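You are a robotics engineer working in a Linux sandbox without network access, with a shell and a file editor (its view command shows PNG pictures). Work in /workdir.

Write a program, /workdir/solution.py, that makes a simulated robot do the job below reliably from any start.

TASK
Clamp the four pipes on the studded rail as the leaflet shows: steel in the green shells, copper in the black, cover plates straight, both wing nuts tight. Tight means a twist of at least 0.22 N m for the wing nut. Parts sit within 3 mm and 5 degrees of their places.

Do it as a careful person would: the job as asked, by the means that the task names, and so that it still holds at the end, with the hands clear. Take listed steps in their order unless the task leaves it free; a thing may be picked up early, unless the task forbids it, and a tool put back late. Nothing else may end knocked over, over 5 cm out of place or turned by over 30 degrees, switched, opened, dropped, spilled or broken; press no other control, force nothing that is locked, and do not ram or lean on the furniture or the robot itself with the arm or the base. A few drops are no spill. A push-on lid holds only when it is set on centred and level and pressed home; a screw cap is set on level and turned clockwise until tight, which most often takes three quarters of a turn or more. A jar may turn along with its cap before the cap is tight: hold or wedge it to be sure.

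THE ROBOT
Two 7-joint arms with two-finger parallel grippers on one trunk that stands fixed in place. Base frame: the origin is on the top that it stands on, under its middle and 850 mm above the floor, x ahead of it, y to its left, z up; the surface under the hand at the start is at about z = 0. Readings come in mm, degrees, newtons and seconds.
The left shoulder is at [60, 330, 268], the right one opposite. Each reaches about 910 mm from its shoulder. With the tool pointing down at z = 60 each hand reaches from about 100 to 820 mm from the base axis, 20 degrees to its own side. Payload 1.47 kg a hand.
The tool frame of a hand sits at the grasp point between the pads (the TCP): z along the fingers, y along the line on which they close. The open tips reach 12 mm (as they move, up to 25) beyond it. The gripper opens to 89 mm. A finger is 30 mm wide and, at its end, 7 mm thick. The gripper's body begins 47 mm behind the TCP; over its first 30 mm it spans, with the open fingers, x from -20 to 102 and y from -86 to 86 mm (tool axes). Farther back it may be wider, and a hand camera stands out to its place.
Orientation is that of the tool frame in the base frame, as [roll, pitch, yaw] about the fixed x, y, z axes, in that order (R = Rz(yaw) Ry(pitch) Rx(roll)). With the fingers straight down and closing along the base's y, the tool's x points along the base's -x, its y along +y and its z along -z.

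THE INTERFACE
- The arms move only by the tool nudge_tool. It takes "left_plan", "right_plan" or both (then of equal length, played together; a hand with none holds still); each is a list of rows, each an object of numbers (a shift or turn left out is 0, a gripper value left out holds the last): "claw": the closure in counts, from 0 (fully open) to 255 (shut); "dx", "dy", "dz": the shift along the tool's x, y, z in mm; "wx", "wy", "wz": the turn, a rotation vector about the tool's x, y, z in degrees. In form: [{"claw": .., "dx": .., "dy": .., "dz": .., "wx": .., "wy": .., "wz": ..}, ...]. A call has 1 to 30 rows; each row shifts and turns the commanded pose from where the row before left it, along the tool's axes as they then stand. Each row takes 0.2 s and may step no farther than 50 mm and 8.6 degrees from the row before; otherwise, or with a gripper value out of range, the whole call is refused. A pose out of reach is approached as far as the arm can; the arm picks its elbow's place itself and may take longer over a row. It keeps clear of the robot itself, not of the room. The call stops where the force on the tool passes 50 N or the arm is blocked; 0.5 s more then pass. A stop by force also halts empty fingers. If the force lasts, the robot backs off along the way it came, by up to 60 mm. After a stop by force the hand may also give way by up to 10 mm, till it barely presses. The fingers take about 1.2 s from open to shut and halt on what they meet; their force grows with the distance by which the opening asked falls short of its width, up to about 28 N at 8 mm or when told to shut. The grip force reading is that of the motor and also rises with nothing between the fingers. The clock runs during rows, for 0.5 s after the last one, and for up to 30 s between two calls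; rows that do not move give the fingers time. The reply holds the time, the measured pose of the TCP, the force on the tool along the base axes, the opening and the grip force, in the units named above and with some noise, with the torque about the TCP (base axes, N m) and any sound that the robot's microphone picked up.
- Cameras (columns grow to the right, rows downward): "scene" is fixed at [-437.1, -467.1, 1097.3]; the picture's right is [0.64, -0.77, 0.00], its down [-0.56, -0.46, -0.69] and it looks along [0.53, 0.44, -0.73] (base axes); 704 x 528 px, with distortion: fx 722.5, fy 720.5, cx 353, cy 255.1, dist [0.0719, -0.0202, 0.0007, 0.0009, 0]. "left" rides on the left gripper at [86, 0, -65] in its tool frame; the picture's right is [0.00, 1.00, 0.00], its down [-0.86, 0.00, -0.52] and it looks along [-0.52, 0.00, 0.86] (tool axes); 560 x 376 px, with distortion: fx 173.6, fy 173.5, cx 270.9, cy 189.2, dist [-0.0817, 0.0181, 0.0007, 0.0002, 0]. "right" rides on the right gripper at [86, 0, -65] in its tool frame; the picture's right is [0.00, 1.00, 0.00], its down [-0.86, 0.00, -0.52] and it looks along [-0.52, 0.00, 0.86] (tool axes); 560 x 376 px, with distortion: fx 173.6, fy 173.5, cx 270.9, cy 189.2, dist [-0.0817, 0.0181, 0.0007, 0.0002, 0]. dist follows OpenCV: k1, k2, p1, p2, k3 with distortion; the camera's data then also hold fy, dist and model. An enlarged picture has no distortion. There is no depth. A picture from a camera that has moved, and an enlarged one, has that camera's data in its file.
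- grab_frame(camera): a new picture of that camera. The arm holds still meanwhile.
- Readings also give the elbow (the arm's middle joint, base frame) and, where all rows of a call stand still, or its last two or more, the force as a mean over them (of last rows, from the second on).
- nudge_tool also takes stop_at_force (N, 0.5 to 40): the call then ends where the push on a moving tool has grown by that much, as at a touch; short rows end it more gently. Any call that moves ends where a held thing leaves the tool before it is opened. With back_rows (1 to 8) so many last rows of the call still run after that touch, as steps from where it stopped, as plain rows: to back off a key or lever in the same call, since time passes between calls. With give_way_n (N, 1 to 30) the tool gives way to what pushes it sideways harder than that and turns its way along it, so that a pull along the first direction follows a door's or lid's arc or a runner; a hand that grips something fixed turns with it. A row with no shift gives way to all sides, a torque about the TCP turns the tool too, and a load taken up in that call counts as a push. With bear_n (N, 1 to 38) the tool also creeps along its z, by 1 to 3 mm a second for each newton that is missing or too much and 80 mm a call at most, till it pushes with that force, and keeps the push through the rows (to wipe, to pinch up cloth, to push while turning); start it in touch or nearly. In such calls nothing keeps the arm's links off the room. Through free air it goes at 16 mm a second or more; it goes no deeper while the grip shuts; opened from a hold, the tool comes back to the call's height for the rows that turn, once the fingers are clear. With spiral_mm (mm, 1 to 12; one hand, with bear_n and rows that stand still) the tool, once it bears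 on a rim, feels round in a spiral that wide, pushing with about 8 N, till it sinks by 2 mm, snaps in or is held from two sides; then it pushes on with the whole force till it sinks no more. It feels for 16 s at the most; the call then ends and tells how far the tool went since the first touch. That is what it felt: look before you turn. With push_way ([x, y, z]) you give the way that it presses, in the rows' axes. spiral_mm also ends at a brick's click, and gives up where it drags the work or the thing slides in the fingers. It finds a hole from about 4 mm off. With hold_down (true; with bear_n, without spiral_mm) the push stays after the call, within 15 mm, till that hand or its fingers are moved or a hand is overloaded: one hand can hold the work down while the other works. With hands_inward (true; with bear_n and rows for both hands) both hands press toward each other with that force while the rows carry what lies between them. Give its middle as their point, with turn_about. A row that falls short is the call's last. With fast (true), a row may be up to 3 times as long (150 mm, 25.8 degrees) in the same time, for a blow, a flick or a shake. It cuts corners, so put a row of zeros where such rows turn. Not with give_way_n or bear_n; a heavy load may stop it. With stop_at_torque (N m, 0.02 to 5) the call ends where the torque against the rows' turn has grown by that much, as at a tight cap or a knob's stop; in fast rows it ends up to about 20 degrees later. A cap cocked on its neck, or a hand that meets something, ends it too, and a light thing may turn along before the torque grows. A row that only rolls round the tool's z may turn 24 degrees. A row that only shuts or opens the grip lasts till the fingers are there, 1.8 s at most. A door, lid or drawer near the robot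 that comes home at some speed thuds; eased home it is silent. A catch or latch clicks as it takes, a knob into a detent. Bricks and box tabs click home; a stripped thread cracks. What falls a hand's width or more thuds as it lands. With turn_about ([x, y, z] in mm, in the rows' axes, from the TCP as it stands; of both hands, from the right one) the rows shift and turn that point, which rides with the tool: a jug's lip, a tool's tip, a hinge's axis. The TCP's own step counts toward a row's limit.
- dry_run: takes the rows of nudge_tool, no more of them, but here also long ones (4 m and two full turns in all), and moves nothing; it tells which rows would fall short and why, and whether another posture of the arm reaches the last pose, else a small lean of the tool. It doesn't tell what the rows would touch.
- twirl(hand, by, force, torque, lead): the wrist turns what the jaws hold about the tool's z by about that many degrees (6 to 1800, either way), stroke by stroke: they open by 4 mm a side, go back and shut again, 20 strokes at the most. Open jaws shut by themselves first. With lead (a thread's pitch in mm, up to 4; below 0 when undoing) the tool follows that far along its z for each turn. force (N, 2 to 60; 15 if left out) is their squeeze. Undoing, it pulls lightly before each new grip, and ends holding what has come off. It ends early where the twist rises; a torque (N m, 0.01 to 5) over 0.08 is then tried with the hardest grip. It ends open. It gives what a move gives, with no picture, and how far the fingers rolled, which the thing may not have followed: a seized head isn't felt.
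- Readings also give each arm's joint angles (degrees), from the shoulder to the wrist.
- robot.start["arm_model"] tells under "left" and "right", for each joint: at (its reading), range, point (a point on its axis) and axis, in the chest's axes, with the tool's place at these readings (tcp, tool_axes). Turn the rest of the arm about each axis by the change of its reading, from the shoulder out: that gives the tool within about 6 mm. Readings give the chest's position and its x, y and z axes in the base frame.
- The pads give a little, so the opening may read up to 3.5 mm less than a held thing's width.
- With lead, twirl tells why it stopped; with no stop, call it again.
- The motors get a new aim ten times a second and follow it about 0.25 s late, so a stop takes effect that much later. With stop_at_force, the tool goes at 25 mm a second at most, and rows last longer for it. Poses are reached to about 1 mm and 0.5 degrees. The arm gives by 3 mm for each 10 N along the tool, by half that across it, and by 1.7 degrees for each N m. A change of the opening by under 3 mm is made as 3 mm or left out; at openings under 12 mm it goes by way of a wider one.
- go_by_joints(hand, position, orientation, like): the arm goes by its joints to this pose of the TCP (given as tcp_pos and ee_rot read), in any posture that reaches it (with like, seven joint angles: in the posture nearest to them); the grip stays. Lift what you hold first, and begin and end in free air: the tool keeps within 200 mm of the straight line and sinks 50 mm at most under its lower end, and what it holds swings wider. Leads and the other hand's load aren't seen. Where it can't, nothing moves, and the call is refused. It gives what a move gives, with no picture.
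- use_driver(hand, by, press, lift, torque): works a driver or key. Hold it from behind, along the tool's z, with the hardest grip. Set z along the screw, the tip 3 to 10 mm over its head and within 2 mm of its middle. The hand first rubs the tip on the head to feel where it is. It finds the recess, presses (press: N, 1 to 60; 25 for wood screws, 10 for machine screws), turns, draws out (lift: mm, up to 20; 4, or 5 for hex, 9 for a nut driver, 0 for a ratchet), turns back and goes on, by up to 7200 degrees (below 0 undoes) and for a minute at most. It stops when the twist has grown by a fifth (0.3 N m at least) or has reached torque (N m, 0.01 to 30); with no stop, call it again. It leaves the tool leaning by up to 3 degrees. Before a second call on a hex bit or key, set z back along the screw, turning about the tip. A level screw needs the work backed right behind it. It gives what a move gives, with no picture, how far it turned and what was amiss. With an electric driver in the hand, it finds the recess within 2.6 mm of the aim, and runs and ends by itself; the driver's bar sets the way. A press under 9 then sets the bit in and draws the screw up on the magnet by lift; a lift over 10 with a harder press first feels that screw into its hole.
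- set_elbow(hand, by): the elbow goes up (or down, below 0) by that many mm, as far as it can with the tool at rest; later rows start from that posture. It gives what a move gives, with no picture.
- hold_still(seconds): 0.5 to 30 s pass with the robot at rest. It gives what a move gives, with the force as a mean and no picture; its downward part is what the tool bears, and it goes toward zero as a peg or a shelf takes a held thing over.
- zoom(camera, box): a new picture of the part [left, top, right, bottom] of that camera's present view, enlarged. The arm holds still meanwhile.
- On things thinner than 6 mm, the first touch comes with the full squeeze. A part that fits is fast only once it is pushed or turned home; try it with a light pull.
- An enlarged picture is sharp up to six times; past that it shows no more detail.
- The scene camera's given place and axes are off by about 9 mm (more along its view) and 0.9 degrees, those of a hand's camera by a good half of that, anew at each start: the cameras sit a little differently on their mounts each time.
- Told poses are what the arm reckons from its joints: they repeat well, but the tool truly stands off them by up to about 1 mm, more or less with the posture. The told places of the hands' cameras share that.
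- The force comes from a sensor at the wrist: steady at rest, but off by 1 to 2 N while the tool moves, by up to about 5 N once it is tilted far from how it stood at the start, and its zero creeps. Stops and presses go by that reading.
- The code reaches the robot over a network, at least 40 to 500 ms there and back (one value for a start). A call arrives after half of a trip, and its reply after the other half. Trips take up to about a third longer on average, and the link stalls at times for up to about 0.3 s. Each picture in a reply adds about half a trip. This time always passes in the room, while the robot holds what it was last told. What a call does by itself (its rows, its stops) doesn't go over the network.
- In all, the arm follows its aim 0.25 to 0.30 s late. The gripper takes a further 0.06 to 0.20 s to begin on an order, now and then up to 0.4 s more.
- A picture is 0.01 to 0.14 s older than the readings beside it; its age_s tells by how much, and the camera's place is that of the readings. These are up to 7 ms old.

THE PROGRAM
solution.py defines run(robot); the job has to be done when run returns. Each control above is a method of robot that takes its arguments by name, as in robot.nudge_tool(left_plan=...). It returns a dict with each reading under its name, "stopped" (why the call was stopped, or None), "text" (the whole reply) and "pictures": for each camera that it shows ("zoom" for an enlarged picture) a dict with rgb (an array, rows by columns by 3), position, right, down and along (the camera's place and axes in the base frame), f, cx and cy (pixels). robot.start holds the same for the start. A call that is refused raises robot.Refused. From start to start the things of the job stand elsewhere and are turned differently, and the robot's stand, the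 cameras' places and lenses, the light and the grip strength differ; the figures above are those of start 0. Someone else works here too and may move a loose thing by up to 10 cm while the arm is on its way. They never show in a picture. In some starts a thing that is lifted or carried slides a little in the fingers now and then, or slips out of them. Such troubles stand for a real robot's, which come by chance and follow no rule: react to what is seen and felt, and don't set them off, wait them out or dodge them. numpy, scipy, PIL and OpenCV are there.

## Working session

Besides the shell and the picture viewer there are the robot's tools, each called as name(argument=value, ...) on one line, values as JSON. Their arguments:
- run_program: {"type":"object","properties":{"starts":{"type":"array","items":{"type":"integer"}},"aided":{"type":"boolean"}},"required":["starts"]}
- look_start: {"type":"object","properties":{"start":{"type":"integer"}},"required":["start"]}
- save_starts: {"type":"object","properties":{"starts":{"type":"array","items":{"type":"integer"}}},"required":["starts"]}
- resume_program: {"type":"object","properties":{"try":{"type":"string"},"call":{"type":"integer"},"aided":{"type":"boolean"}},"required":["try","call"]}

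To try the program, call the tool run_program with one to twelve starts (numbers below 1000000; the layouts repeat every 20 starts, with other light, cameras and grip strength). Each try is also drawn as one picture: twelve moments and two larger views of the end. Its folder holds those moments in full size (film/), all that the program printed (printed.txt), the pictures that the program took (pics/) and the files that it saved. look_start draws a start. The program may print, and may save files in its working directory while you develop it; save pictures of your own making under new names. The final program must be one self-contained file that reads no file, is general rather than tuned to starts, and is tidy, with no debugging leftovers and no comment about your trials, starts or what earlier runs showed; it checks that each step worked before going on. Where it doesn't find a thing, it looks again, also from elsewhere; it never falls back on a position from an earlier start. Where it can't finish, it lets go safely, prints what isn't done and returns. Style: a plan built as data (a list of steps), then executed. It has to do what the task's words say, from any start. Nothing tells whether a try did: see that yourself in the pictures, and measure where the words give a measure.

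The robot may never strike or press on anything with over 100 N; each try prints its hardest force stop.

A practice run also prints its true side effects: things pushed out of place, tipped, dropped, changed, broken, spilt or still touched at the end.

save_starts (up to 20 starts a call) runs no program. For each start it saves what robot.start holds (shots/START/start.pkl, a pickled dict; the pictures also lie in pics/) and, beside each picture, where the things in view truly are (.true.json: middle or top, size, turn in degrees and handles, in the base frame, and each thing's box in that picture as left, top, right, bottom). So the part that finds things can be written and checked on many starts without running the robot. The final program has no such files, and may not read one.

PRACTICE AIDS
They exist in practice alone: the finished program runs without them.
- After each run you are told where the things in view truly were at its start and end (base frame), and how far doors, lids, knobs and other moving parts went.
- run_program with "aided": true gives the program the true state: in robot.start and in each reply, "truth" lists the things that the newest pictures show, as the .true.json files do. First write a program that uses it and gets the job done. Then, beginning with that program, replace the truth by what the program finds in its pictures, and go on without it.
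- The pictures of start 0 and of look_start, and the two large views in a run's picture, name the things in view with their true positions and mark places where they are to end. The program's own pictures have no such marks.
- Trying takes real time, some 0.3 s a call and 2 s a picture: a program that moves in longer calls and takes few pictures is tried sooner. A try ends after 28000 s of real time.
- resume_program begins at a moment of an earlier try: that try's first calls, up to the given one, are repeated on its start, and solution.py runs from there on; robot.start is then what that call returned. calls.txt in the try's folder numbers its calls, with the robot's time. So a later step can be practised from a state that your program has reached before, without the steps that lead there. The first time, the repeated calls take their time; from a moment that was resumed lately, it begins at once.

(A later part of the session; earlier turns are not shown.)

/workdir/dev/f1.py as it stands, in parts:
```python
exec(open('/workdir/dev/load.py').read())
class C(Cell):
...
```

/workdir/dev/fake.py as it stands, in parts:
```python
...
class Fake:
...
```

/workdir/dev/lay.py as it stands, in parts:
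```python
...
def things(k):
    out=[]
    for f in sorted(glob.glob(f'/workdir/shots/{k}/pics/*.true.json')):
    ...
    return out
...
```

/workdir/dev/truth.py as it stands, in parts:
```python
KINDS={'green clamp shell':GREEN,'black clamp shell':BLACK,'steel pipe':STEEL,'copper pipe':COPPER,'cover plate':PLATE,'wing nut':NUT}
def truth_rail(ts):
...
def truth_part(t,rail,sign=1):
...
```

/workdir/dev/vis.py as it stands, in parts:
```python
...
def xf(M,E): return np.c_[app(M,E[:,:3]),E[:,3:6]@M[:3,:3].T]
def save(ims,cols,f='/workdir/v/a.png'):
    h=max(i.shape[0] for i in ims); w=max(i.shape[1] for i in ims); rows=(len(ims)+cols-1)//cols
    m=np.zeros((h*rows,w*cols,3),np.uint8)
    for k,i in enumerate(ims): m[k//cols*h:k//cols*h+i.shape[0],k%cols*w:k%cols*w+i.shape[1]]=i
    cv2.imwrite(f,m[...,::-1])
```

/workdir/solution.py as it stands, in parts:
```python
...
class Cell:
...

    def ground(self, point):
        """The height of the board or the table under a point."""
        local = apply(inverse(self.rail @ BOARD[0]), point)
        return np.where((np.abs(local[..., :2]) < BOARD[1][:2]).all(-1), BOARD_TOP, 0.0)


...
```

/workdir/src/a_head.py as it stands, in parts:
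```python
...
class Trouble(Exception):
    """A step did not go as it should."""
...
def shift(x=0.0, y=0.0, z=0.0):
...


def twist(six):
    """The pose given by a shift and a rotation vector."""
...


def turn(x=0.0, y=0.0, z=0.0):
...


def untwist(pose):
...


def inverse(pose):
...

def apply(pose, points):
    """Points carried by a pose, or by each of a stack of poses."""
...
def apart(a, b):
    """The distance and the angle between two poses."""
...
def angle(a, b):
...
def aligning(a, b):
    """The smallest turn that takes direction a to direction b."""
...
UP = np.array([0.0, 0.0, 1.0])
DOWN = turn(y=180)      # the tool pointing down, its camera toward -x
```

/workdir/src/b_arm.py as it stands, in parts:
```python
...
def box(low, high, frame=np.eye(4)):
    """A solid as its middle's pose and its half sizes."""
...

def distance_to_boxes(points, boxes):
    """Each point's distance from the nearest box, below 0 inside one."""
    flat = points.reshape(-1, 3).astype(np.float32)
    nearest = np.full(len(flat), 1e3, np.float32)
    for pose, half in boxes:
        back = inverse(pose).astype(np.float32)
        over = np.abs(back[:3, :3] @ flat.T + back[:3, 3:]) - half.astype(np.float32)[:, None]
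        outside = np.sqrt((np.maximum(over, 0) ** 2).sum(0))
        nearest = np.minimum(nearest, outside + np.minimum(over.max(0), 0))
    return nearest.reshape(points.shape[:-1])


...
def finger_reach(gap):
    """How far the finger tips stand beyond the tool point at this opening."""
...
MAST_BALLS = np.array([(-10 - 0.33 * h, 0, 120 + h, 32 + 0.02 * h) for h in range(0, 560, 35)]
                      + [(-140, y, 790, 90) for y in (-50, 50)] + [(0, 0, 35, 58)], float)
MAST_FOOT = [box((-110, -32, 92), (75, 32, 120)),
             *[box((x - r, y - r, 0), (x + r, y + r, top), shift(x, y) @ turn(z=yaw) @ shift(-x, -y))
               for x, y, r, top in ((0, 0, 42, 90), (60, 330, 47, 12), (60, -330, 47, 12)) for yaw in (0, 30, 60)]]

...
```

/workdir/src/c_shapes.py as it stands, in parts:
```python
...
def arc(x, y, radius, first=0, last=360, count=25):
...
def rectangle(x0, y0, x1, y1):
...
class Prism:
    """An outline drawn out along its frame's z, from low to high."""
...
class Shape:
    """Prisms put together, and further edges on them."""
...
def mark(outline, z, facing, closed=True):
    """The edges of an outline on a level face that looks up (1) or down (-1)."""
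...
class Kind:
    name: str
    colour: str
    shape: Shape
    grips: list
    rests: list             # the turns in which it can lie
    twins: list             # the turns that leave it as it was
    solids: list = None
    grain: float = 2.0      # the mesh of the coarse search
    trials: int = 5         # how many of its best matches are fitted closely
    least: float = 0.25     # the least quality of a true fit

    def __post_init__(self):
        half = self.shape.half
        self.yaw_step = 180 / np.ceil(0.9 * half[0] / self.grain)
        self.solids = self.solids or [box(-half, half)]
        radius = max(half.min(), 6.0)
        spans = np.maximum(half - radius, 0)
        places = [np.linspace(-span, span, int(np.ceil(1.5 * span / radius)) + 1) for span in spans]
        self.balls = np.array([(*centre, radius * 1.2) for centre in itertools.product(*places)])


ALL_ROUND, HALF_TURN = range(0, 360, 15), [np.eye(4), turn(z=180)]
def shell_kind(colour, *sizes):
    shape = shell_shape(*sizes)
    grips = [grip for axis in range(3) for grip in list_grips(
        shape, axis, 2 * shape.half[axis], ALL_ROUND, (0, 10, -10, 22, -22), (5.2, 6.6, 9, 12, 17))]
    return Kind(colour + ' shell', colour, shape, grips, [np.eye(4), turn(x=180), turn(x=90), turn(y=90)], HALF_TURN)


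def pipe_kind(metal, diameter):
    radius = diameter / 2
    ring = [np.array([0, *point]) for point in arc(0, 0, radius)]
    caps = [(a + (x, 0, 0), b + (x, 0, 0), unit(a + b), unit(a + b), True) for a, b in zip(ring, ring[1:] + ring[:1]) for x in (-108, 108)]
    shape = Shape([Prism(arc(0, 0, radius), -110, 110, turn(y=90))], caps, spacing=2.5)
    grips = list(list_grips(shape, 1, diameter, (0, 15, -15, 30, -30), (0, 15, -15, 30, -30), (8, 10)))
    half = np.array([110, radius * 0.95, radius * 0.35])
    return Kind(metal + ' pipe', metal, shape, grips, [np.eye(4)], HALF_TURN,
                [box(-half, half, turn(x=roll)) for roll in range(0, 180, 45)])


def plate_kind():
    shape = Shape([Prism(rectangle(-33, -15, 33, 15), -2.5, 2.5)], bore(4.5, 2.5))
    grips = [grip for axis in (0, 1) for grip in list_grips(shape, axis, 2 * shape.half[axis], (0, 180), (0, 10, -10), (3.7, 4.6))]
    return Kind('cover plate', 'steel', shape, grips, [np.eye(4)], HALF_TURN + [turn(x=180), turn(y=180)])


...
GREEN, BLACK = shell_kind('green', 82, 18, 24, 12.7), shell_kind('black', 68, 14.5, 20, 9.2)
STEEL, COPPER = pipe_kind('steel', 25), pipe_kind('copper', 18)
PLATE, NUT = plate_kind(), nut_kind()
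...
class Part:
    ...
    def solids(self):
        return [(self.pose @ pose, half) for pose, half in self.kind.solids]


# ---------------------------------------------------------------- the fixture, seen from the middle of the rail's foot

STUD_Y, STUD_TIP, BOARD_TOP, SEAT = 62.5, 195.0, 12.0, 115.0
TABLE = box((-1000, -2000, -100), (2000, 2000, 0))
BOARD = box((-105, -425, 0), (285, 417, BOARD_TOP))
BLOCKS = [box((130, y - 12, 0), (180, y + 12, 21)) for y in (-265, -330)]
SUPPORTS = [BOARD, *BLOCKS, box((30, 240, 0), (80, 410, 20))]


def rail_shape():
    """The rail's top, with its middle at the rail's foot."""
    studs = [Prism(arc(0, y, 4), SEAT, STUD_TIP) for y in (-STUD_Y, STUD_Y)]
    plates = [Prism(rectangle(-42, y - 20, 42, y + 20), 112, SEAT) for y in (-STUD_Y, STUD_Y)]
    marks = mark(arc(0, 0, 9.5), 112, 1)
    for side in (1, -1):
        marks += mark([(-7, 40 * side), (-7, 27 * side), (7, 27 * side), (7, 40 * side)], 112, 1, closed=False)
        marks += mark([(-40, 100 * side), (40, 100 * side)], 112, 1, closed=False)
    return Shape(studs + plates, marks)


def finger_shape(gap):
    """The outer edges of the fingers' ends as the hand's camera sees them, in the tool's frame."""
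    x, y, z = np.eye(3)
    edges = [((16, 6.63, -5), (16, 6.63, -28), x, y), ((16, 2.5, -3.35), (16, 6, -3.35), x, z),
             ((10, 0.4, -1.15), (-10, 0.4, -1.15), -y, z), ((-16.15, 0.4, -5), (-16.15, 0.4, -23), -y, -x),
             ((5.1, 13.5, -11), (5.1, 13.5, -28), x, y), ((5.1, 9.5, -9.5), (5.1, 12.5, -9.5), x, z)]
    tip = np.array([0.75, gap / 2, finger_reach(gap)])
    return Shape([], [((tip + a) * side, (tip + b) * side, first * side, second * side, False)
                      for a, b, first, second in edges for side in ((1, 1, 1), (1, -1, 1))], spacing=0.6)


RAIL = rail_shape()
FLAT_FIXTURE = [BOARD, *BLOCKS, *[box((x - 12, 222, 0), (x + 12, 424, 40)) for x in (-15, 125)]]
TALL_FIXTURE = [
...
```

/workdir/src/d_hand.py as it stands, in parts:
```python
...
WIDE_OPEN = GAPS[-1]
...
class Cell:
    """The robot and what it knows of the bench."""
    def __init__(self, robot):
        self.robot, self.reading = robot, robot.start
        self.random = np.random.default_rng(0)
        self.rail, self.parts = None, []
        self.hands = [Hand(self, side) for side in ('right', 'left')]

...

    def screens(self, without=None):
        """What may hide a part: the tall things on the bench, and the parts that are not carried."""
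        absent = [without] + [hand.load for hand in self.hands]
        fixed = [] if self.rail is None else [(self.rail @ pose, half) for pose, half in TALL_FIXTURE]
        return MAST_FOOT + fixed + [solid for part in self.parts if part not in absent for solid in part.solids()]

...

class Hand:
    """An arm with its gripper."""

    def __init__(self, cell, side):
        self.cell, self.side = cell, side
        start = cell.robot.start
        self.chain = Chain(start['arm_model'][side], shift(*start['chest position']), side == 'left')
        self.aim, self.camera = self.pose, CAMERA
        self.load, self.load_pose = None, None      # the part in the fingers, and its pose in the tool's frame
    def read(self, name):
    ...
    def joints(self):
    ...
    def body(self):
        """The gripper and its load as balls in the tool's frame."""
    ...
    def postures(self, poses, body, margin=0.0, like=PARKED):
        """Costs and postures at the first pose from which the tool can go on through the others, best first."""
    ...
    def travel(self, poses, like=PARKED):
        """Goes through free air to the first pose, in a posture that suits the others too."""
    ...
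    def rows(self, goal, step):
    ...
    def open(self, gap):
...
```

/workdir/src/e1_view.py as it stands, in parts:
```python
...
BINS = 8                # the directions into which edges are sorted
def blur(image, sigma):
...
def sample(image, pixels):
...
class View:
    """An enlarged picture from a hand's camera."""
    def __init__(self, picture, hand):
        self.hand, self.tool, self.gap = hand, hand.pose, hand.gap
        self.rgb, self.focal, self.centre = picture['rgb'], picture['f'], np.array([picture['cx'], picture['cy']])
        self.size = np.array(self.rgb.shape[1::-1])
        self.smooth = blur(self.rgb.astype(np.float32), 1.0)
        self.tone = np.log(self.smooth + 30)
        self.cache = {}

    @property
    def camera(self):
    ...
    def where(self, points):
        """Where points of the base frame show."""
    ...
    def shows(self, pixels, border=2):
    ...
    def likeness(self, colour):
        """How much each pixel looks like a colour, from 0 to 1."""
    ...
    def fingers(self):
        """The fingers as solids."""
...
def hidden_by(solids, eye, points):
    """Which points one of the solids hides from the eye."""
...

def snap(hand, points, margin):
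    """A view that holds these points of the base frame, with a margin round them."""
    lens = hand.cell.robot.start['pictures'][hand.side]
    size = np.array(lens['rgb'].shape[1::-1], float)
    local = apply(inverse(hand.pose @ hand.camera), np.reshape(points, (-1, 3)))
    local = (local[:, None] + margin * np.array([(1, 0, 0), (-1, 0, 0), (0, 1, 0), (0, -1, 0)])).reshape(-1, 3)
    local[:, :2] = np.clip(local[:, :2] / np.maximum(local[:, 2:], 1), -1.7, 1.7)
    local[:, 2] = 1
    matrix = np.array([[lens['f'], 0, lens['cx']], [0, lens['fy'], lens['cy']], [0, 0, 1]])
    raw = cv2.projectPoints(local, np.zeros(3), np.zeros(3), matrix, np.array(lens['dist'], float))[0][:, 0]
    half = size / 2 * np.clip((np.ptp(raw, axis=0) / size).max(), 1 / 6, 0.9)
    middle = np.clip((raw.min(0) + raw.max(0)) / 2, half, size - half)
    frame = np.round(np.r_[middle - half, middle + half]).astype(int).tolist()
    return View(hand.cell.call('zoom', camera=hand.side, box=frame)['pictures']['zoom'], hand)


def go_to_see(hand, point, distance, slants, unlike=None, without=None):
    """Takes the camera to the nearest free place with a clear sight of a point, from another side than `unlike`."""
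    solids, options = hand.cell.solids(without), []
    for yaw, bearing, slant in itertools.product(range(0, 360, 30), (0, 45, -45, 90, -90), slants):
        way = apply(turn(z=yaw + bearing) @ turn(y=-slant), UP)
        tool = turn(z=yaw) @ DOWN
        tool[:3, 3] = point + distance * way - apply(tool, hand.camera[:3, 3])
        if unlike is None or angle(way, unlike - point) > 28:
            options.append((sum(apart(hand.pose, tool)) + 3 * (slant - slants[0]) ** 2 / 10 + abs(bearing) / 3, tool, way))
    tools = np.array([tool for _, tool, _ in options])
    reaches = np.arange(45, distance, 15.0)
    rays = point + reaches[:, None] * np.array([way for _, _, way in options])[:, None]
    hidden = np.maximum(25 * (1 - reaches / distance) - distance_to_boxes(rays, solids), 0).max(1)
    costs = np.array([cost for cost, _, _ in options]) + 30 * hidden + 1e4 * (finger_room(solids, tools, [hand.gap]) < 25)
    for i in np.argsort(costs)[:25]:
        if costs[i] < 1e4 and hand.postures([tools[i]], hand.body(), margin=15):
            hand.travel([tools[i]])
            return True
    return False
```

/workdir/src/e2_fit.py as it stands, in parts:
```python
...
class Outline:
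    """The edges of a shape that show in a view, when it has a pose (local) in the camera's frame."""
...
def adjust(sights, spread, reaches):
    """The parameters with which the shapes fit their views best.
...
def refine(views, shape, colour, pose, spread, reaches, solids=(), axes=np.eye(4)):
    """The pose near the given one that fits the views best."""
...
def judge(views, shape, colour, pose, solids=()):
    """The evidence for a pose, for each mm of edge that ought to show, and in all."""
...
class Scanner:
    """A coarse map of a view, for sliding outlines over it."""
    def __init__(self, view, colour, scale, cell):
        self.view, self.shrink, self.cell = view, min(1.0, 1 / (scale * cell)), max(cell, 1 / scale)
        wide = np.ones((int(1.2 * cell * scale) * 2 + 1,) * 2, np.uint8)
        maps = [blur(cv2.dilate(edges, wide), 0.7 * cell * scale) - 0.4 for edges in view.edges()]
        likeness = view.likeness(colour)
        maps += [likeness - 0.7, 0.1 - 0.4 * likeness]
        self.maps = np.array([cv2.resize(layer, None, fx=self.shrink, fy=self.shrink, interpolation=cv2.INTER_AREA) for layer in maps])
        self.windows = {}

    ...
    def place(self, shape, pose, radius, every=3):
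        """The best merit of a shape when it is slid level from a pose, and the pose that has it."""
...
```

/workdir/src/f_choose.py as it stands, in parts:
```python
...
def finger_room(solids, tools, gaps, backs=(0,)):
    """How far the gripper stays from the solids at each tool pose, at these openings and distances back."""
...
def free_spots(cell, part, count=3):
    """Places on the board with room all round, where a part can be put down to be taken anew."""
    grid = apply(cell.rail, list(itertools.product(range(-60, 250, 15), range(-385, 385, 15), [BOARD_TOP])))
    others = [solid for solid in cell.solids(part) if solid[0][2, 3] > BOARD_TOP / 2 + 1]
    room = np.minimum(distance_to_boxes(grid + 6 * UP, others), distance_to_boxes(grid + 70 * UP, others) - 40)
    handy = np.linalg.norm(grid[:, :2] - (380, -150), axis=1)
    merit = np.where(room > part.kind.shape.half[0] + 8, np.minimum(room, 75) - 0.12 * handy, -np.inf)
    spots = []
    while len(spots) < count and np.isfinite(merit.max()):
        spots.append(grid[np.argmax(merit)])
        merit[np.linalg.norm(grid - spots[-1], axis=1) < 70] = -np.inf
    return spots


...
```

```bash
cd /workdir && cat > src/e3_find.py <<'E'

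# ---------------------------------------------------------------- finding parts

@dataclass
class Fit:
    quality: float
    evidence: float
    pose: np.ndarray


def laid(kind, pose, height):
    """A pose raised or lowered until the part's lowest point is at a height."""
    return shift(z=height - apply(pose, kind.shape.corners)[:, 2].min()) @ pose


def seated(cell, kind, pose, eye):
    """A pose slid along the line of sight until the part touches what is under it."""
    way = (pose[:3, 3] - eye) / (eye[2] - pose[2, 3])
    steps = np.arange(-30, 40, 0.2)[:, None, None] * way
    points = apply(pose, kind.shape.points[::3]) + steps
    touching = (points[..., 2] <= cell.ground(points) + 0.1).any(1)
    return shift(*steps[np.argmax(touching), 0]) @ pose


def lying_poses(cell, kind, point, margin):
    """The poses in which a part may lie at a point: flat on something, or leaning over the board's edge."""
    bases = [(np.eye(4), float(cell.ground(point)))]
    local = apply(inverse(cell.board @ BOARD[0]), point)[:2]
    for axis, beyond in enumerate(np.abs(local) - BOARD[1][:2]):
        if -margin < beyond < kind.shape.half[0]:
            edge = np.cross(UP, cell.board[:3, axis] * np.sign(local[axis]))
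            bases += [(twist([0, 0, 0, *edge * tilt]), 0.0) for tilt in (14, 28)]
    for rest, (tilt, height) in itertools.product(kind.rests, bases):
        for yaw in np.arange(0, 180 if abs(rest[2, 2]) > 0.99 else 360, kind.yaw_step):
            yield laid(kind, shift(*point) @ tilt @ turn(z=yaw) @ rest, height)


def fit_part(views, kind, pose, solids, spread, reaches, axes=None):
    """The fit near a pose; the spread is along and round the given axes, or level ones that follow the part."""
    if axes is None:
        axes = turn(z=np.degrees(np.arctan2(pose[1, 0], pose[0, 0])))
        spread = np.multiply(spread, (1, 1, 1, 0.001 if kind.round else 1, 1, 1))
    pose = refine(views, kind.shape, kind.colour, pose, spread, reaches, solids, axes)
    return Fit(*judge(views, kind.shape, kind.colour, pose, solids), pose)


def polish(cell, views, kind, pose, solids):
    """The best fit of a lying part near a pose; it lies flat unless a tilt fits clearly better."""
    eye, depth = views[0].camera[:3, 3], 0.01 if len(views) < 2 else 2
    free = fit_part(views, kind, seated(cell, kind, pose, eye), solids, [4, 4, depth, 7, 7, 7], [4, 3, 2, 1.5])
    free = fit_part(views, kind, seated(cell, kind, free.pose, eye), solids, [3, 3, depth, 5, 5, 5], [2, 1.2, 0.8])
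    ups = [(rest @ twin)[2, :3] for rest in kind.rests for twin in kind.twins]
    up = min(ups, key=lambda up: angle(up, free.pose[2, :3]))
    if angle(up, free.pose[2, :3]) > 7:
        return free
    level = seated(cell, kind, free.pose @ aligning(up, free.pose[2, :3]), eye)
    flat = fit_part(views, kind, level, solids, [3, 3, 0.01, 0.01, 0.01, 4], [2.5, 1.5, 1, 0.8])
    return flat if flat.quality > free.quality - 0.07 else free


def identify(cell, views, kind, point, radius, without=None):
    """The best fit of a part within a radius of a point, in any way that it may lie."""
    solids = in_the_way(views, cell.screens(without), point, radius + kind.shape.half[0])
    scanners = [Scanner(view, kind.colour, view.scale(point), kind.grain) for view in views]
    trials = [scanners[0].place(kind.shape, pose, radius) for pose in lying_poses(cell, kind, point, radius)]
    trials.sort(key=lambda trial: -trial[0])
    for scanner in scanners[1:]:
        eye = views[0].camera[:3, 3]
        trials = [(merit + scanner.place(kind.shape, seated(cell, kind, pose, eye), 4)[0], pose) for merit, pose in trials[:40]]
        trials.sort(key=lambda trial: -trial[0])
    return max((polish(cell, views, kind, pose, solids) for _, pose in trials[:kind.trials]), key=lambda fit: fit.evidence)


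def likely_points(cell, view, kind):
    """Points at which a view may show a part that is not yet known, the likeliest first."""
    step, size = 4, min(kind.shape.half[0], 40)
    xs, ys = np.meshgrid(np.arange(-300, 320, step), np.arange(-620, 560, step), indexing='ij')
    grid = apply(cell.board, np.c_[xs.ravel(), ys.ravel(), np.full(xs.size, 20)])
    pixels = view.where(grid).reshape(*xs.shape, 2)
    scale = view.scale(view.point(view.size / 2, 20))
    edges = np.array([blur(layer, 0.35 * size * scale) for layer in view.edges()])
    busy = edges.max(0) if kind.round else np.minimum(edges, np.roll(edges, BINS // 2, 0)).max(0)
    signs = sample(view.likeness(kind.colour) * np.minimum(busy / 0.04, 1), pixels) * view.shows(pixels)
    homes = [point for point in apply(cell.board, np.reshape(kind.homes, (-1, 3))) if view.shows(view.where(point))]
    yield from (point for point in homes if distance_to_boxes(point[None], cell.screens())[0] > 3)
    while True:
        lit = np.flatnonzero(signs)
        hiding = [(pose, half + 5) for pose, half in cell.screens() + view.robot]
        signs.flat[lit[hidden_by(hiding, view.camera[:3, 3], grid[lit])]] = 0
        heap = blur(signs, 0.45 * size / step)
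        if heap.max() < 0.15:
            return
        point = grid[np.argmax(heap)]
        signs[np.linalg.norm(grid - point, axis=1).reshape(xs.shape) < size] = 0
        yield point


def discover(cell, view, kind):
    """Looks closely at what may be parts in a view, and adds those that are."""
    failures, radius = 0, 0.5 * kind.shape.half[0] + 6
    for point in likely_points(cell, view, kind):
        if failures > 2 or cell.count(kind) >= kind.count:
            break
        fit = identify(cell, [snap(view.hand, point, kind.shape.half[0] + radius)], kind, point, radius)
        if fit.quality > kind.least and distance_to_boxes(fit.pose[None, :3, 3], cell.screens())[0] > 3:
            cell.parts.append(Part(kind, fit.pose))
        else:
            failures += 1


def survey(cell, kinds, near=None):
    """Looks over the bench, from one side and then from another, until all parts of these kinds are known."""
    spots, eyes, views = list(apply(cell.board, SPOTS)), {}, []
    if near is not None:
        spots = [near] + sorted(spots, key=lambda spot: np.linalg.norm(spot - near))
    for i, spot in list(enumerate(spots)) * 2:
        missing = [kind for kind in kinds if cell.count(kind) < kind.count]
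        if not missing:
            break
        if hand := go_to_see(cell, spot, 310, (14, 4, 26), unlike=eyes.get(i)):
            views.append(snap(hand, spot, 190))
            eyes[i] = views[-1].camera[:3, 3]
            for kind in missing:
                discover(cell, views[-1], kind)
    return views
E
cat > src/e4_setup.py <<'E'

# ---------------------------------------------------------------- finding the board and the rail

def calibrate(cell):
    """Finds how each hand's camera sits on its mount, from how the fingers show in it."""
    for hand in cell.hands:
        views = []
        for gap in (WIDE_OPEN, 30):
            hand.open(gap)
            corners = itertools.product((16, -16), (hand.gap / 2 + 10, -hand.gap / 2 - 10), (finger_reach(hand.gap), -12))
            views.append(snap(hand, apply(hand.pose, list(corners)), 14))
        sights = [(view, finger_shape(view.gap), 'black', [], lambda six: inverse(hand.camera @ twist(six))) for view in views]
        for spread, reaches in (([6, 6, 8, 0.01, 0.01, 0.01], [12, 9, 6, 4, 2.5, 1.5, 1]), ([3, 3, 3, 0.6, 0.6, 0.6], [1.5, 1, 0.7, 0.7])):
            hand.camera = hand.camera @ twist(adjust(sights, spread, reaches))
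        hand.open(WIDE_OPEN)


def match_board(view):
    """The board's pose at which its outline best parts grey from wood, and how many mm of it do."""
    step, low, high = 4, np.array([-300, -1000]), np.array([900, 1100])
    xs, ys = np.meshgrid(*map(np.arange, low, high, (step, step)), indexing='ij')
    pixels = view.where(np.dstack([xs, ys, np.full(xs.shape, BOARD_TOP / 2)]))
    wood = (sample(view.likeness('wood'), pixels) - 0.5) * view.shows(pixels)
    across, along = np.meshgrid(*[np.arange(-150, 151) * step] * 2, indexing='ij')
    matches = []
    for yaw in np.arange(-24, 25, 1.5):
        local = apply(inverse(turn(z=yaw) @ BOARD[0]), np.dstack([across, along, 0 * along]))
        beyond = (np.abs(local[..., :2]) - BOARD[1][:2]).max(-1)
        merits = cv2.filter2D(wood, -1, np.sign(beyond) * (np.abs(beyond) < 16), borderType=cv2.BORDER_CONSTANT)
        best = np.argmax(merits)
        matches.append((merits.flat[best] * step * step / 16, shift(xs.flat[best], ys.flat[best]) @ turn(z=yaw)))
    return max(matches, key=lambda match: match[0])


def refine_board(cell, views, spread, reaches):
    cell.board = refine(views, BOARD_SHAPE, 'steel', cell.board, [spread, spread, 0.01, 0.01, 0.01, spread / 4], reaches, cell.screens())


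def find_board(cell):
    hand = cell.hands[0]
    for y in (0, -150, 150):
        hand.travel([shift(310, y, 400) @ turn(z=180) @ DOWN])
        view = snap(hand, (250, y, 0), 700)
        length, board = match_board(view)
        if length > 400:
            cell.board = cell.rail = board
            refine_board(cell, [view], 5, [10, 6, 4, 3])
            cell.rail = cell.board
            return
    raise Trouble('the board was not found')


def find_rail(cell):
    """Measures the rail from two opposite sides, so that the camera's errors cancel."""
    hand = cell.hands[0]
    for radius, yaws, height in ((25, 6, 255), (120, 40, 330)):
        views, stack = [], [solid for part in cell.parts if part.placed for solid in part.solids()]
        for yaw, x in ((180, 30), (0, -10)):
            hand.travel([cell.rail @ shift(x, 0, height) @ turn(z=yaw) @ DOWN])
            views.append(snap(hand, apply(cell.rail, [(x, y, SEAT) for x in (-50, 50) for y in (-100, 100)]), radius))
        top = cell.rail @ shift(z=SEAT)
        scanner = Scanner(views[0], None, views[0].scale(top[:3, 3]), 1.2)
        _, top = max((scanner.place(RAIL, top @ turn(z=yaw), radius) for yaw in np.arange(-yaws, yaws + 1, 1.5)), key=lambda trial: trial[0])
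        top = refine(views, RAIL, None, top, [3, 3, 2, 0.01, 0.01, 1.5], [4, 3, 2, 1.5, 1, 1, 0.7], stack)
        if judge(views, RAIL, None, top, stack)[0] > 0.1:
            cell.rail = shift(z=-top[2, 3]) @ top
            return
    raise Trouble('the rail was not found')
E
python3 - <<'E'
p='/workdir/src/c_shapes.py'; s=open(p).read()
s=s.replace("""    solids: list = None
    grain""","""    count: int = 2
    homes: tuple = ()       # where the board has places for it
    round: bool = False
    solids: list = None
    grain""")
s=s.replace("least: float = 0.25 ","least: float = 0.3  ")
s=s.replace("[np.eye(4), turn(x=180), turn(x=90), turn(y=90)], HALF_TURN)","[np.eye(4), turn(x=180), turn(x=90), turn(y=90)], HALF_TURN, 4)")
s=s.replace("def pipe_kind(metal, diameter):","def pipe_kind(metal, diameter, slots):")
s=s.replace("""HALF_TURN,
                [box(-half, half, turn(x=roll)) for roll in range(0, 180, 45)])""","""HALF_TURN, homes=[(55, y, 20 + radius) for y in slots],
                round=True, solids=[box(-half, half, turn(x=roll)) for roll in range(0, 180, 45)], least=0.2)""")
s=s.replace("pipe_kind('steel', 25), pipe_kind('copper', 18)","pipe_kind('steel', 25, (245, 301)), pipe_kind('copper', 18, (354, 404))")
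s=s.replace("HALF_TURN + [turn(x=180), turn(y=180)])","HALF_TURN + [turn(x=180), turn(y=180)],\n                homes=[(155, -265, 23), (155, -330, 23)], least=0.4)")
a=s.index("# ---------------------------------------------------------------- the fixture"); b=s.index("def finger_shape")
s=s[:a]+'''# ---------------------------------------------------------------- the fixture, seen from the middle of the rail's foot

STUD_Y, STUD_TIP, BOARD_TOP, SEAT = 62.5, 196.0, 12.0, 116.0
TABLE = box((-1000, -2000, -100), (2000, 2000, 0))
BOARD = box((-105, -425, 0), (285, 417, BOARD_TOP))
BOARD_SHAPE = Shape([Prism(rectangle(-105, -425, 285, 417), 0, BOARD_TOP)], spacing=6)
BLOCKS = [box((130, y - 12, 0), (180, y + 12, 21)) for y in (-265, -330)]
SUPPORTS = [BOARD, *BLOCKS, box((-27, 232, 0), (137, 414, 20))]
SPOTS = [(x, y, BOARD_TOP) for x, y in ((190, -340), (-20, -330), (-30, -150), (-110, 20), (72, 0), (55, 325), (-130, 200), (70, -500))]


def rail_shape():
    """The rail's top, with its middle at the height of the seats."""
    studs = [Prism(arc(0, y, 4), 0, STUD_TIP - SEAT) for y in (-STUD_Y, STUD_Y)]
    plates = [Prism(rectangle(-42, y - 20, 42, y + 20), -3, 0) for y in (-STUD_Y, STUD_Y)]
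    marks = mark(arc(0, 0, 9.5), -3, 1)
    for side in (1, -1):
        marks += mark([(-7, 40 * side), (-7, 27 * side), (7, 27 * side), (7, 40 * side)], -3, 1, closed=False)
        marks += mark([(-40, 100 * side), (40, 100 * side)], -3, 1, closed=False)
    return Shape(studs + plates, marks)


'''+s[b:]
a=s.index("FLAT_FIXTURE = ")
s=s[:a]+'''RAIL_SOLIDS = [box((-50, -100, 0), (50, 100, SEAT)), *[box((-4, y - 4, SEAT), (4, y + 4, STUD_TIP)) for y in (-STUD_Y, STUD_Y)],
               *[box((-30, y - 20, SEAT), (30, y + 20, 121)) for y in (-STUD_Y, STUD_Y)]]
FLAT_FIXTURE = [BOARD, *BLOCKS, *[box((x - 12, 222, 0), (x + 12, 424, 40)) for x in (-15, 125)]]
TALL_FIXTURE = [
    *[box((95, y - 7, 0), (285, y + 7, 66)) for y in (-198, 198)], box((95, -210, 62), (285, 210, 74)),
    box((0, -212, -14), (302, 212, 1), shift(96, 0, 73) @ turn(y=-60)), box((170, -210, 62), (285, 210, 170)),
    box((305, -900, 0), (450, 900, 105)), box((-150, -900, 0), (450, -525, 70)), box((-150, -900, 0), (450, -640, 260)),
    box((-150, 490, 0), (450, 900, 80)), box((50, 540, 0), (450, 900, 260)), box((450, -1500, 0), (600, 1500, 1500))]
UNSEEN = [box((150, -900, 0), (900, 900, 210)), box((440, -900, 0), (900, 900, 335))]      # kept clear of until the board is found
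'''
open(p,'w').write(s)
p='/workdir/src/d_hand.py'; s=open(p).read()
a=s.index("    def screens(self"); b=s.index("class Hand:")
s=s[:a]+'''    def count(self, kind):
        return sum(part.kind is kind for part in self.parts)

    def screens(self, without=None):
        """What may hide a part: the tall things on the bench, and the parts that are not carried."""
        if self.board is None:
            return ROBOT_FEET + UNSEEN
        absent = [without] + [hand.load for hand in self.hands]
        return (ROBOT_FEET + moved(self.board, TALL_FIXTURE) + moved(self.rail, RAIL_SOLIDS)
                + [solid for part in self.parts if part not in absent for solid in part.solids()])

    def solids(self, without=None):
        """All that stands on the bench."""
        return [TABLE] + ([] if self.board is None else moved(self.board, FLAT_FIXTURE)) + self.screens(without)

    def ground(self, points):
        """The height of what lies under each point."""
        local = apply(inverse(self.board), points)[..., :2]
        return np.max([(pose[2, 3] + half[2]) * (np.abs(local - pose[:2, 3]) < half[:2] - 2).all(-1) for pose, half in SUPPORTS], 0)


'''+s[b:]
s=s.replace("self.rail, self.parts = None, []","self.board, self.rail, self.parts = None, None, []")
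open(p,'w').write(s)
p='/workdir/src/b_arm.py'; s=open(p).read()
s=s.replace("MAST_FOOT = [","ROBOT_FEET = [").replace("             *[box((x - r, y - r, 0), (x + r, y + r, top), shift(x, y) @ turn(z=yaw) @ shift(-x, -y))\n","              *[box((-r, -r, 0), (r, r, top), shift(x, y) @ turn(z=yaw))\n ")
s=s.replace('''def distance_to_boxes(''','''def moved(frame, boxes):
    return [(frame @ pose, half) for pose, half in boxes]


def distance_to_boxes(''')
open(p,'w').write(s)
p='/workdir/src/c_shapes.py'; s=open(p).read()
s=s.replace("return [(self.pose @ pose, half) for pose, half in self.kind.solids]","return moved(self.pose, self.kind.solids)")
open(p,'w').write(s)
p='/workdir/src/e1_view.py'; s=open(p).read()
s=s.replace("""        self.cache = {}
""","""        self.cache = {}
        self.robot = self.fingers() + hand.cell.robot_solids()
""")
s=s.replace('''def snap(hand''','''def in_the_way(views, solids, point, radius):
    """The solids that may hide something within a radius of a point."""
    return [(pose, half) for pose, half in solids
            if any(hidden_by([(pose, half + radius)], view.camera[:3, 3], point[None])[0] for view in views)]


def snap(hand''')
a=s.index("def go_to_see")
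s=s[:a]+'''def sight_poses(hand, point, distance, slants, unlike, across, solids):
    """Tool poses from which the camera sees a point freely, with their costs, the nearest first."""
    options = []
    for yaw, bearing, slant in itertools.product(range(0, 360, 30), (0, 45, -45, 90, -90), slants):
        way = apply(turn(z=yaw + bearing) @ turn(y=-slant), UP)
        tool = turn(z=yaw) @ DOWN
        tool[:3, 3] = point + distance * way - apply(tool, hand.camera[:3, 3])
        if (unlike is None or angle(way, unlike - point) > 28) and (across is None or abs(tool[:3, 1] @ across) > 0.9):
            options.append((sum(apart(hand.pose, tool)) + 3 * (slant - slants[0]) ** 2 / 10 + abs(bearing), tool, way))
    costs, tools, ways = map(np.array, zip(*options))
    reaches = np.arange(45, distance, 15.0)
    hidden = np.maximum(30 * (1 - reaches / distance) - distance_to_boxes(point + reaches[:, None] * ways[:, None], solids), 0).max(1)
    costs += 30 * hidden
    free = finger_room(solids, tools, [hand.gap]) > 25
    return [(costs[i], tools[i]) for i in np.argsort(costs) if free[i]]


def go_to_see(cell, point, distance, slants, unlike=None, across=None, without=None):
    """Takes a camera to a place with a clear sight of a point, and returns its hand, or None.

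    It looks from another side than `unlike`, and with the direction `across` along the picture's rows.
    """
    for hand in cell.hands[::-1] if point[1] > 300 else cell.hands:
        for _, tool in sight_poses(hand, point, distance, slants, unlike, across, cell.solids(without))[:25]:
            if postures := hand.postures([tool], hand.body(), margin=15):
                hand.travel([tool], postures[0][1])
                return hand
    return None
'''
open(p,'w').write(s)
p='/workdir/src/d_hand.py'; s=open(p).read()
s=s.replace('''    def ground(self''','''    def robot_solids(self):
        """The mast and the arms up to their wrists, roughly."""
        balls = [np.c_[hand.chain.balls(hand.joints[None])[0][0], hand.chain.ball_radius][:-5] for hand in self.hands]
        return [(shift(*ball[:3]), np.full(3, 0.85 * ball[3])) for ball in np.vstack([*balls, MAST_BALLS])]

    def ground(self''')
open(p,'w').write(s)
p='/workdir/src/e2_fit.py'; s=open(p).read()
s=s.replace("likeness = view.likeness(colour)\n        maps += [likeness - 0.7, 0.1 - 0.4 * likeness]","maps += [view.likeness(colour) - 0.7, 0.1 - 0.4 * view.likeness(colour)] if colour else [0 * maps[0]] * 2")
open(p,'w').write(s)
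p='/workdir/src/f_choose.py'; s=open(p).read()
s=s.replace("grid = apply(cell.rail,","grid = apply(cell.board,")
open(p,'w').write(s)
E
cat > dev/hook.py <<'E'

# ======== development hooks
import pickle, time, inspect
np.set_printoptions(precision=2,suppress=True,linewidth=170)
LOG={'n':0,'label':'','truth':None,'calls':0}
_view_init=View.__init__
def _saving_init(self,picture,hand):
    _view_init(self,picture,hand)
    fr=inspect.stack(0)[2]; L=fr.frame.f_locals; cell=hand.cell
    if fr.function.startswith('<'): fr=inspect.stack(0)[3]; L=fr.frame.f_locals
    kind=L.get('kind') or getattr(L.get('part'),'kind',None)
    LOG['n']+=1; self.name='v%03d_%s%s'%(LOG['n'],fr.function.replace('_',''),'-'+hand.side[0]+('-'+kind.name.split()[0] if kind and fr.function!='survey' else ''))
    extra={k:L[k] for k in('point','radius','spot') if k in L}
    if 'part' in L and L['part'] in cell.parts: extra['part']=cell.parts.index(L['part'])
    pickle.dump(dict(png=cv2.imencode('.png',self.rgb)[1].tobytes(),f=self.focal,cx=self.centre[0],cy=self.centre[1],tool=self.tool,gap=self.gap,side=hand.side,camera=hand.camera,truth=LOG['truth'],extra=extra,rail=cell.rail,board=cell.board,robot=cell.robot_solids(),call=LOG['calls'],parts=[(p.kind.name,p.pose,p.placed) for p in cell.parts],load=(hand.load.kind.name,hand.load_pose) if hand.load else None),open(self.name+'.pkl','wb'))
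View.__init__=_saving_init
_call=Cell.call
def _logging_call(self,control,**a):
    LOG['calls']+=1
    r=_call(self,control,**a)
    if r.get('truth') is not None: LOG['truth']=r['truth']
    return r
Cell.call=_logging_call
def note(*a): print(*a,file=open('log.txt','a'))
def things_of(t): return t['things'] if isinstance(t,dict) else t
_identify=identify
def identify(cell,views,kind,point,radius,without=None):
    f=_identify(cell,views,kind,point,radius,without)
    note('  identify',[v.name for v in views],(point-cell.board[:3,3]).round(),'->',(f.pose[:3,3]-cell.board[:3,3]).round(1),'up',f.pose[2,:3],'q %.2f e %.0f'%(f.quality,f.evidence)); return f
E
cat > dev/r4.py <<'E'
def run(robot):
    cell=Cell(robot); ts=things_of(robot.start['truth']); rail0=truth_rail(ts); parts=[truth_part(t,rail0) for t in ts]; w=time.time()
    calibrate(cell); find_board(cell); b=untwist(inverse(rail0)@cell.board)[[0,1,5]]; find_rail(cell)
    V=survey(cell,[PLATE,GREEN,BLACK,NUT]); V+=survey(cell,[COPPER,STEEL],apply(cell.board,SPOTS[5]))
    refine_board(cell,V,3,[4,3,2,1.5,1])
    print('board',b,untwist(inverse(rail0)@cell.board)[[0,1,5]],'rail',untwist(inverse(rail0)@cell.rail)[[0,1,5]],len(V),cell.reading['time_s'],LOG['n'],round(time.time()-w))
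    for t in parts:
        d=min([np.linalg.norm(p.pose[:3,3]-t.pose[:3,3]) for p in cell.parts if p.kind is t.kind]+[999])
        if d>4: print(t.kind.name,(t.pose[:3,3]-rail0[:3,3]).round(),round(d))
    for part in cell.parts:
        k=part.kind
        if k is NUT or k.round or abs(part.pose[2,2])<.999:
            point=part.pose[:3,3]; eye=None
            for i in range(1 if k.round else 2):
                hand=go_to_see(cell,point,185,(28,18,38,8),unlike=eye,across=part.pose[:3,0] if k.round else None,without=part)
                if hand: eye=snap(hand,apply(part.pose,k.shape.corners),20).camera[:3,3]
E
cat > dev/load.py <<'E'
import sys,glob,pickle,time,json,os
os.environ['OMP_NUM_THREADS']=os.environ['OPENBLAS_NUM_THREADS']='1'
sys.path.insert(0,'/workdir/dev')
for f in sorted(glob.glob('/workdir/src/*.py')): exec(compile(open(f).read(),f,'exec'))
np.set_printoptions(precision=2,suppress=True,linewidth=170); cv2.setNumThreads(1)
exec(open('/workdir/dev/truth.py').read())
import lay
BYNAME={k.name:k for k in KINDS.values()}
class FakeCell(Cell):
    def __init__(s,d):
        s.rail,s.board,s.hands,s.d=d['rail'],d.get('board',d['rail']),[],d
        s.parts=[Part(BYNAME[n],P,pl) for n,P,pl in d['parts']]
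    def robot_solids(s): return s.d.get('robot',[])
class FakeHand: pass
def loadview(f):
    d=pickle.load(open(f,'rb')); h=FakeHand(); h.side,h.camera,h.pose,h.gap,h.cell=d['side'],d['camera'],d['tool'],d['gap'],FakeCell(d)
    h.load,h.load_pose=(Part(BYNAME[d['load'][0]],np.eye(4)),d['load'][1]) if d.get('load') else (None,None)
    v=View(dict(rgb=cv2.imdecode(np.frombuffer(d['png'],np.uint8),1),f=d['f'],cx=d['cx'],cy=d['cy']),h); v.d=d; v.cell=h.cell; v.x=d['extra']; v.name=f.split('/')[-1][:-4]; v.file=f
    return v
def views(run,pat): return [loadview(f) for f in sorted(glob.glob(run+'/v*'+pat+'*.pkl'))]
def truths(run):
    k=int(run.rstrip('/').split('start')[-1])%20; ts=lay.things(k); rail=truth_rail(ts); return rail,[truth_part(t,rail) for t in ts]
def montage(ims,cols,scale=1,f='/workdir/v/a.png',names=None):
    ims=[cv2.resize(np.ascontiguousarray(i),None,fx=scale,fy=scale,interpolation=cv2.INTER_AREA) for i in ims]
    h=max(i.shape[0] for i in ims); w=max(i.shape[1] for i in ims); rows=(len(ims)+cols-1)//cols
    m=np.zeros((h*rows,w*cols,3),np.uint8)
    for k,i in enumerate(ims):
        if i.ndim==2: i=np.dstack([i]*3)
        i=np.ascontiguousarray(i.astype(np.uint8))
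        if names: cv2.putText(i,names[k],(3,11),0,.4,(255,0,0),1)
        m[k//cols*h:k//cols*h+i.shape[0],k%cols*w:k%cols*w+i.shape[1]]=i
    cv2.imwrite(f,m[...,::-1])
def overlay(v,items,k=1,colour=(255,0,255),im=None):
    im=cv2.resize(v.rgb,None,fx=k,fy=k,interpolation=cv2.INTER_CUBIC) if im is None else im
    for it in items:
        o=it if isinstance(it,Outline) else Outline(v,it[0],inverse(v.camera)@it[1],v.fingers())
        for p,r in zip(o.pixels,o.rim):
            p=(p+.5)*k-.5
            if 0<=p[0]<im.shape[1]-1 and 0<=p[1]<im.shape[0]-1: cv2.circle(im,(int(round(p[0])),int(round(p[1]))),1,colour if r else (0,255,255),-1)
    return im
E
cat > dev/tmp.py <<'E'
exec(open('/workdir/dev/load.py').read()); exec(open('/workdir/dev/fake.py').read()); LOG={}
for k in (0,7,13):
    robot=Fake(k); cell=Cell(robot); h=cell.hands[0]; robot.verbose=k==0
    h.travel([shift(310,0,400)@turn(z=180)@DOWN]); v=snap(h,(250,0,0),700); t=time.time(); print(match_board(v)[0],time.time()-t)
    cell.board=cell.rail=truth_rail(robot.start['truth']); robot.verbose=False
    try: find_rail(cell)
    except Trouble as e: print(e)
    t=time.time(); V=survey(cell,[PLATE,NUT]); print(len(V),time.time()-t,robot.r['time_s']); refine_board(cell,V,3,[2])
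E
python3 dev/tmp.py
```

```text
   go left [403. 477. 434.] [ 56. -36. -50.  98. -27. 105.   0.]
   go right [310.   0. 400.] [ 49. -11.   3. 100.   1.  91.  52.]
401.0 0.44288206100463867
the rail was not found
16 4.295189142227173 72.57022905297028Traceback (most recent call last):
  File "/workdir/dev/tmp.py", line 4, in <module>
    h.travel([shift(310,0,400)@turn(z=180)@DOWN]); v=snap(h,(250,0,0),700); t=time.time(); print(match_board(v)[0],time.time()-t)
    ~~~~~~~~^^^^^^^^^^^^^^^^^^^^^^^^^^^^^^^^^^^^^
  File "/workdir/src/d_hand.py", line 182, in travel
    self.go_to([joints for _, joints in self.postures(poses, gripper_balls(self.gap), like=like)[:4]])
    ~~~~~~~~~~^^^^^^^^^^^^^^^^^^^^^^^^^^^^^^^^^^^^^^^^^^^^^^^^^^^^^^^^^^^^^^^^^^^^^^^^^^^^^^^^^^^^^^^^
  File "/workdir/src/d_hand.py", line 192, in go_to
    raise Trouble(f'the {self.side} arm finds no free way')
Trouble: the right arm finds no free way
```

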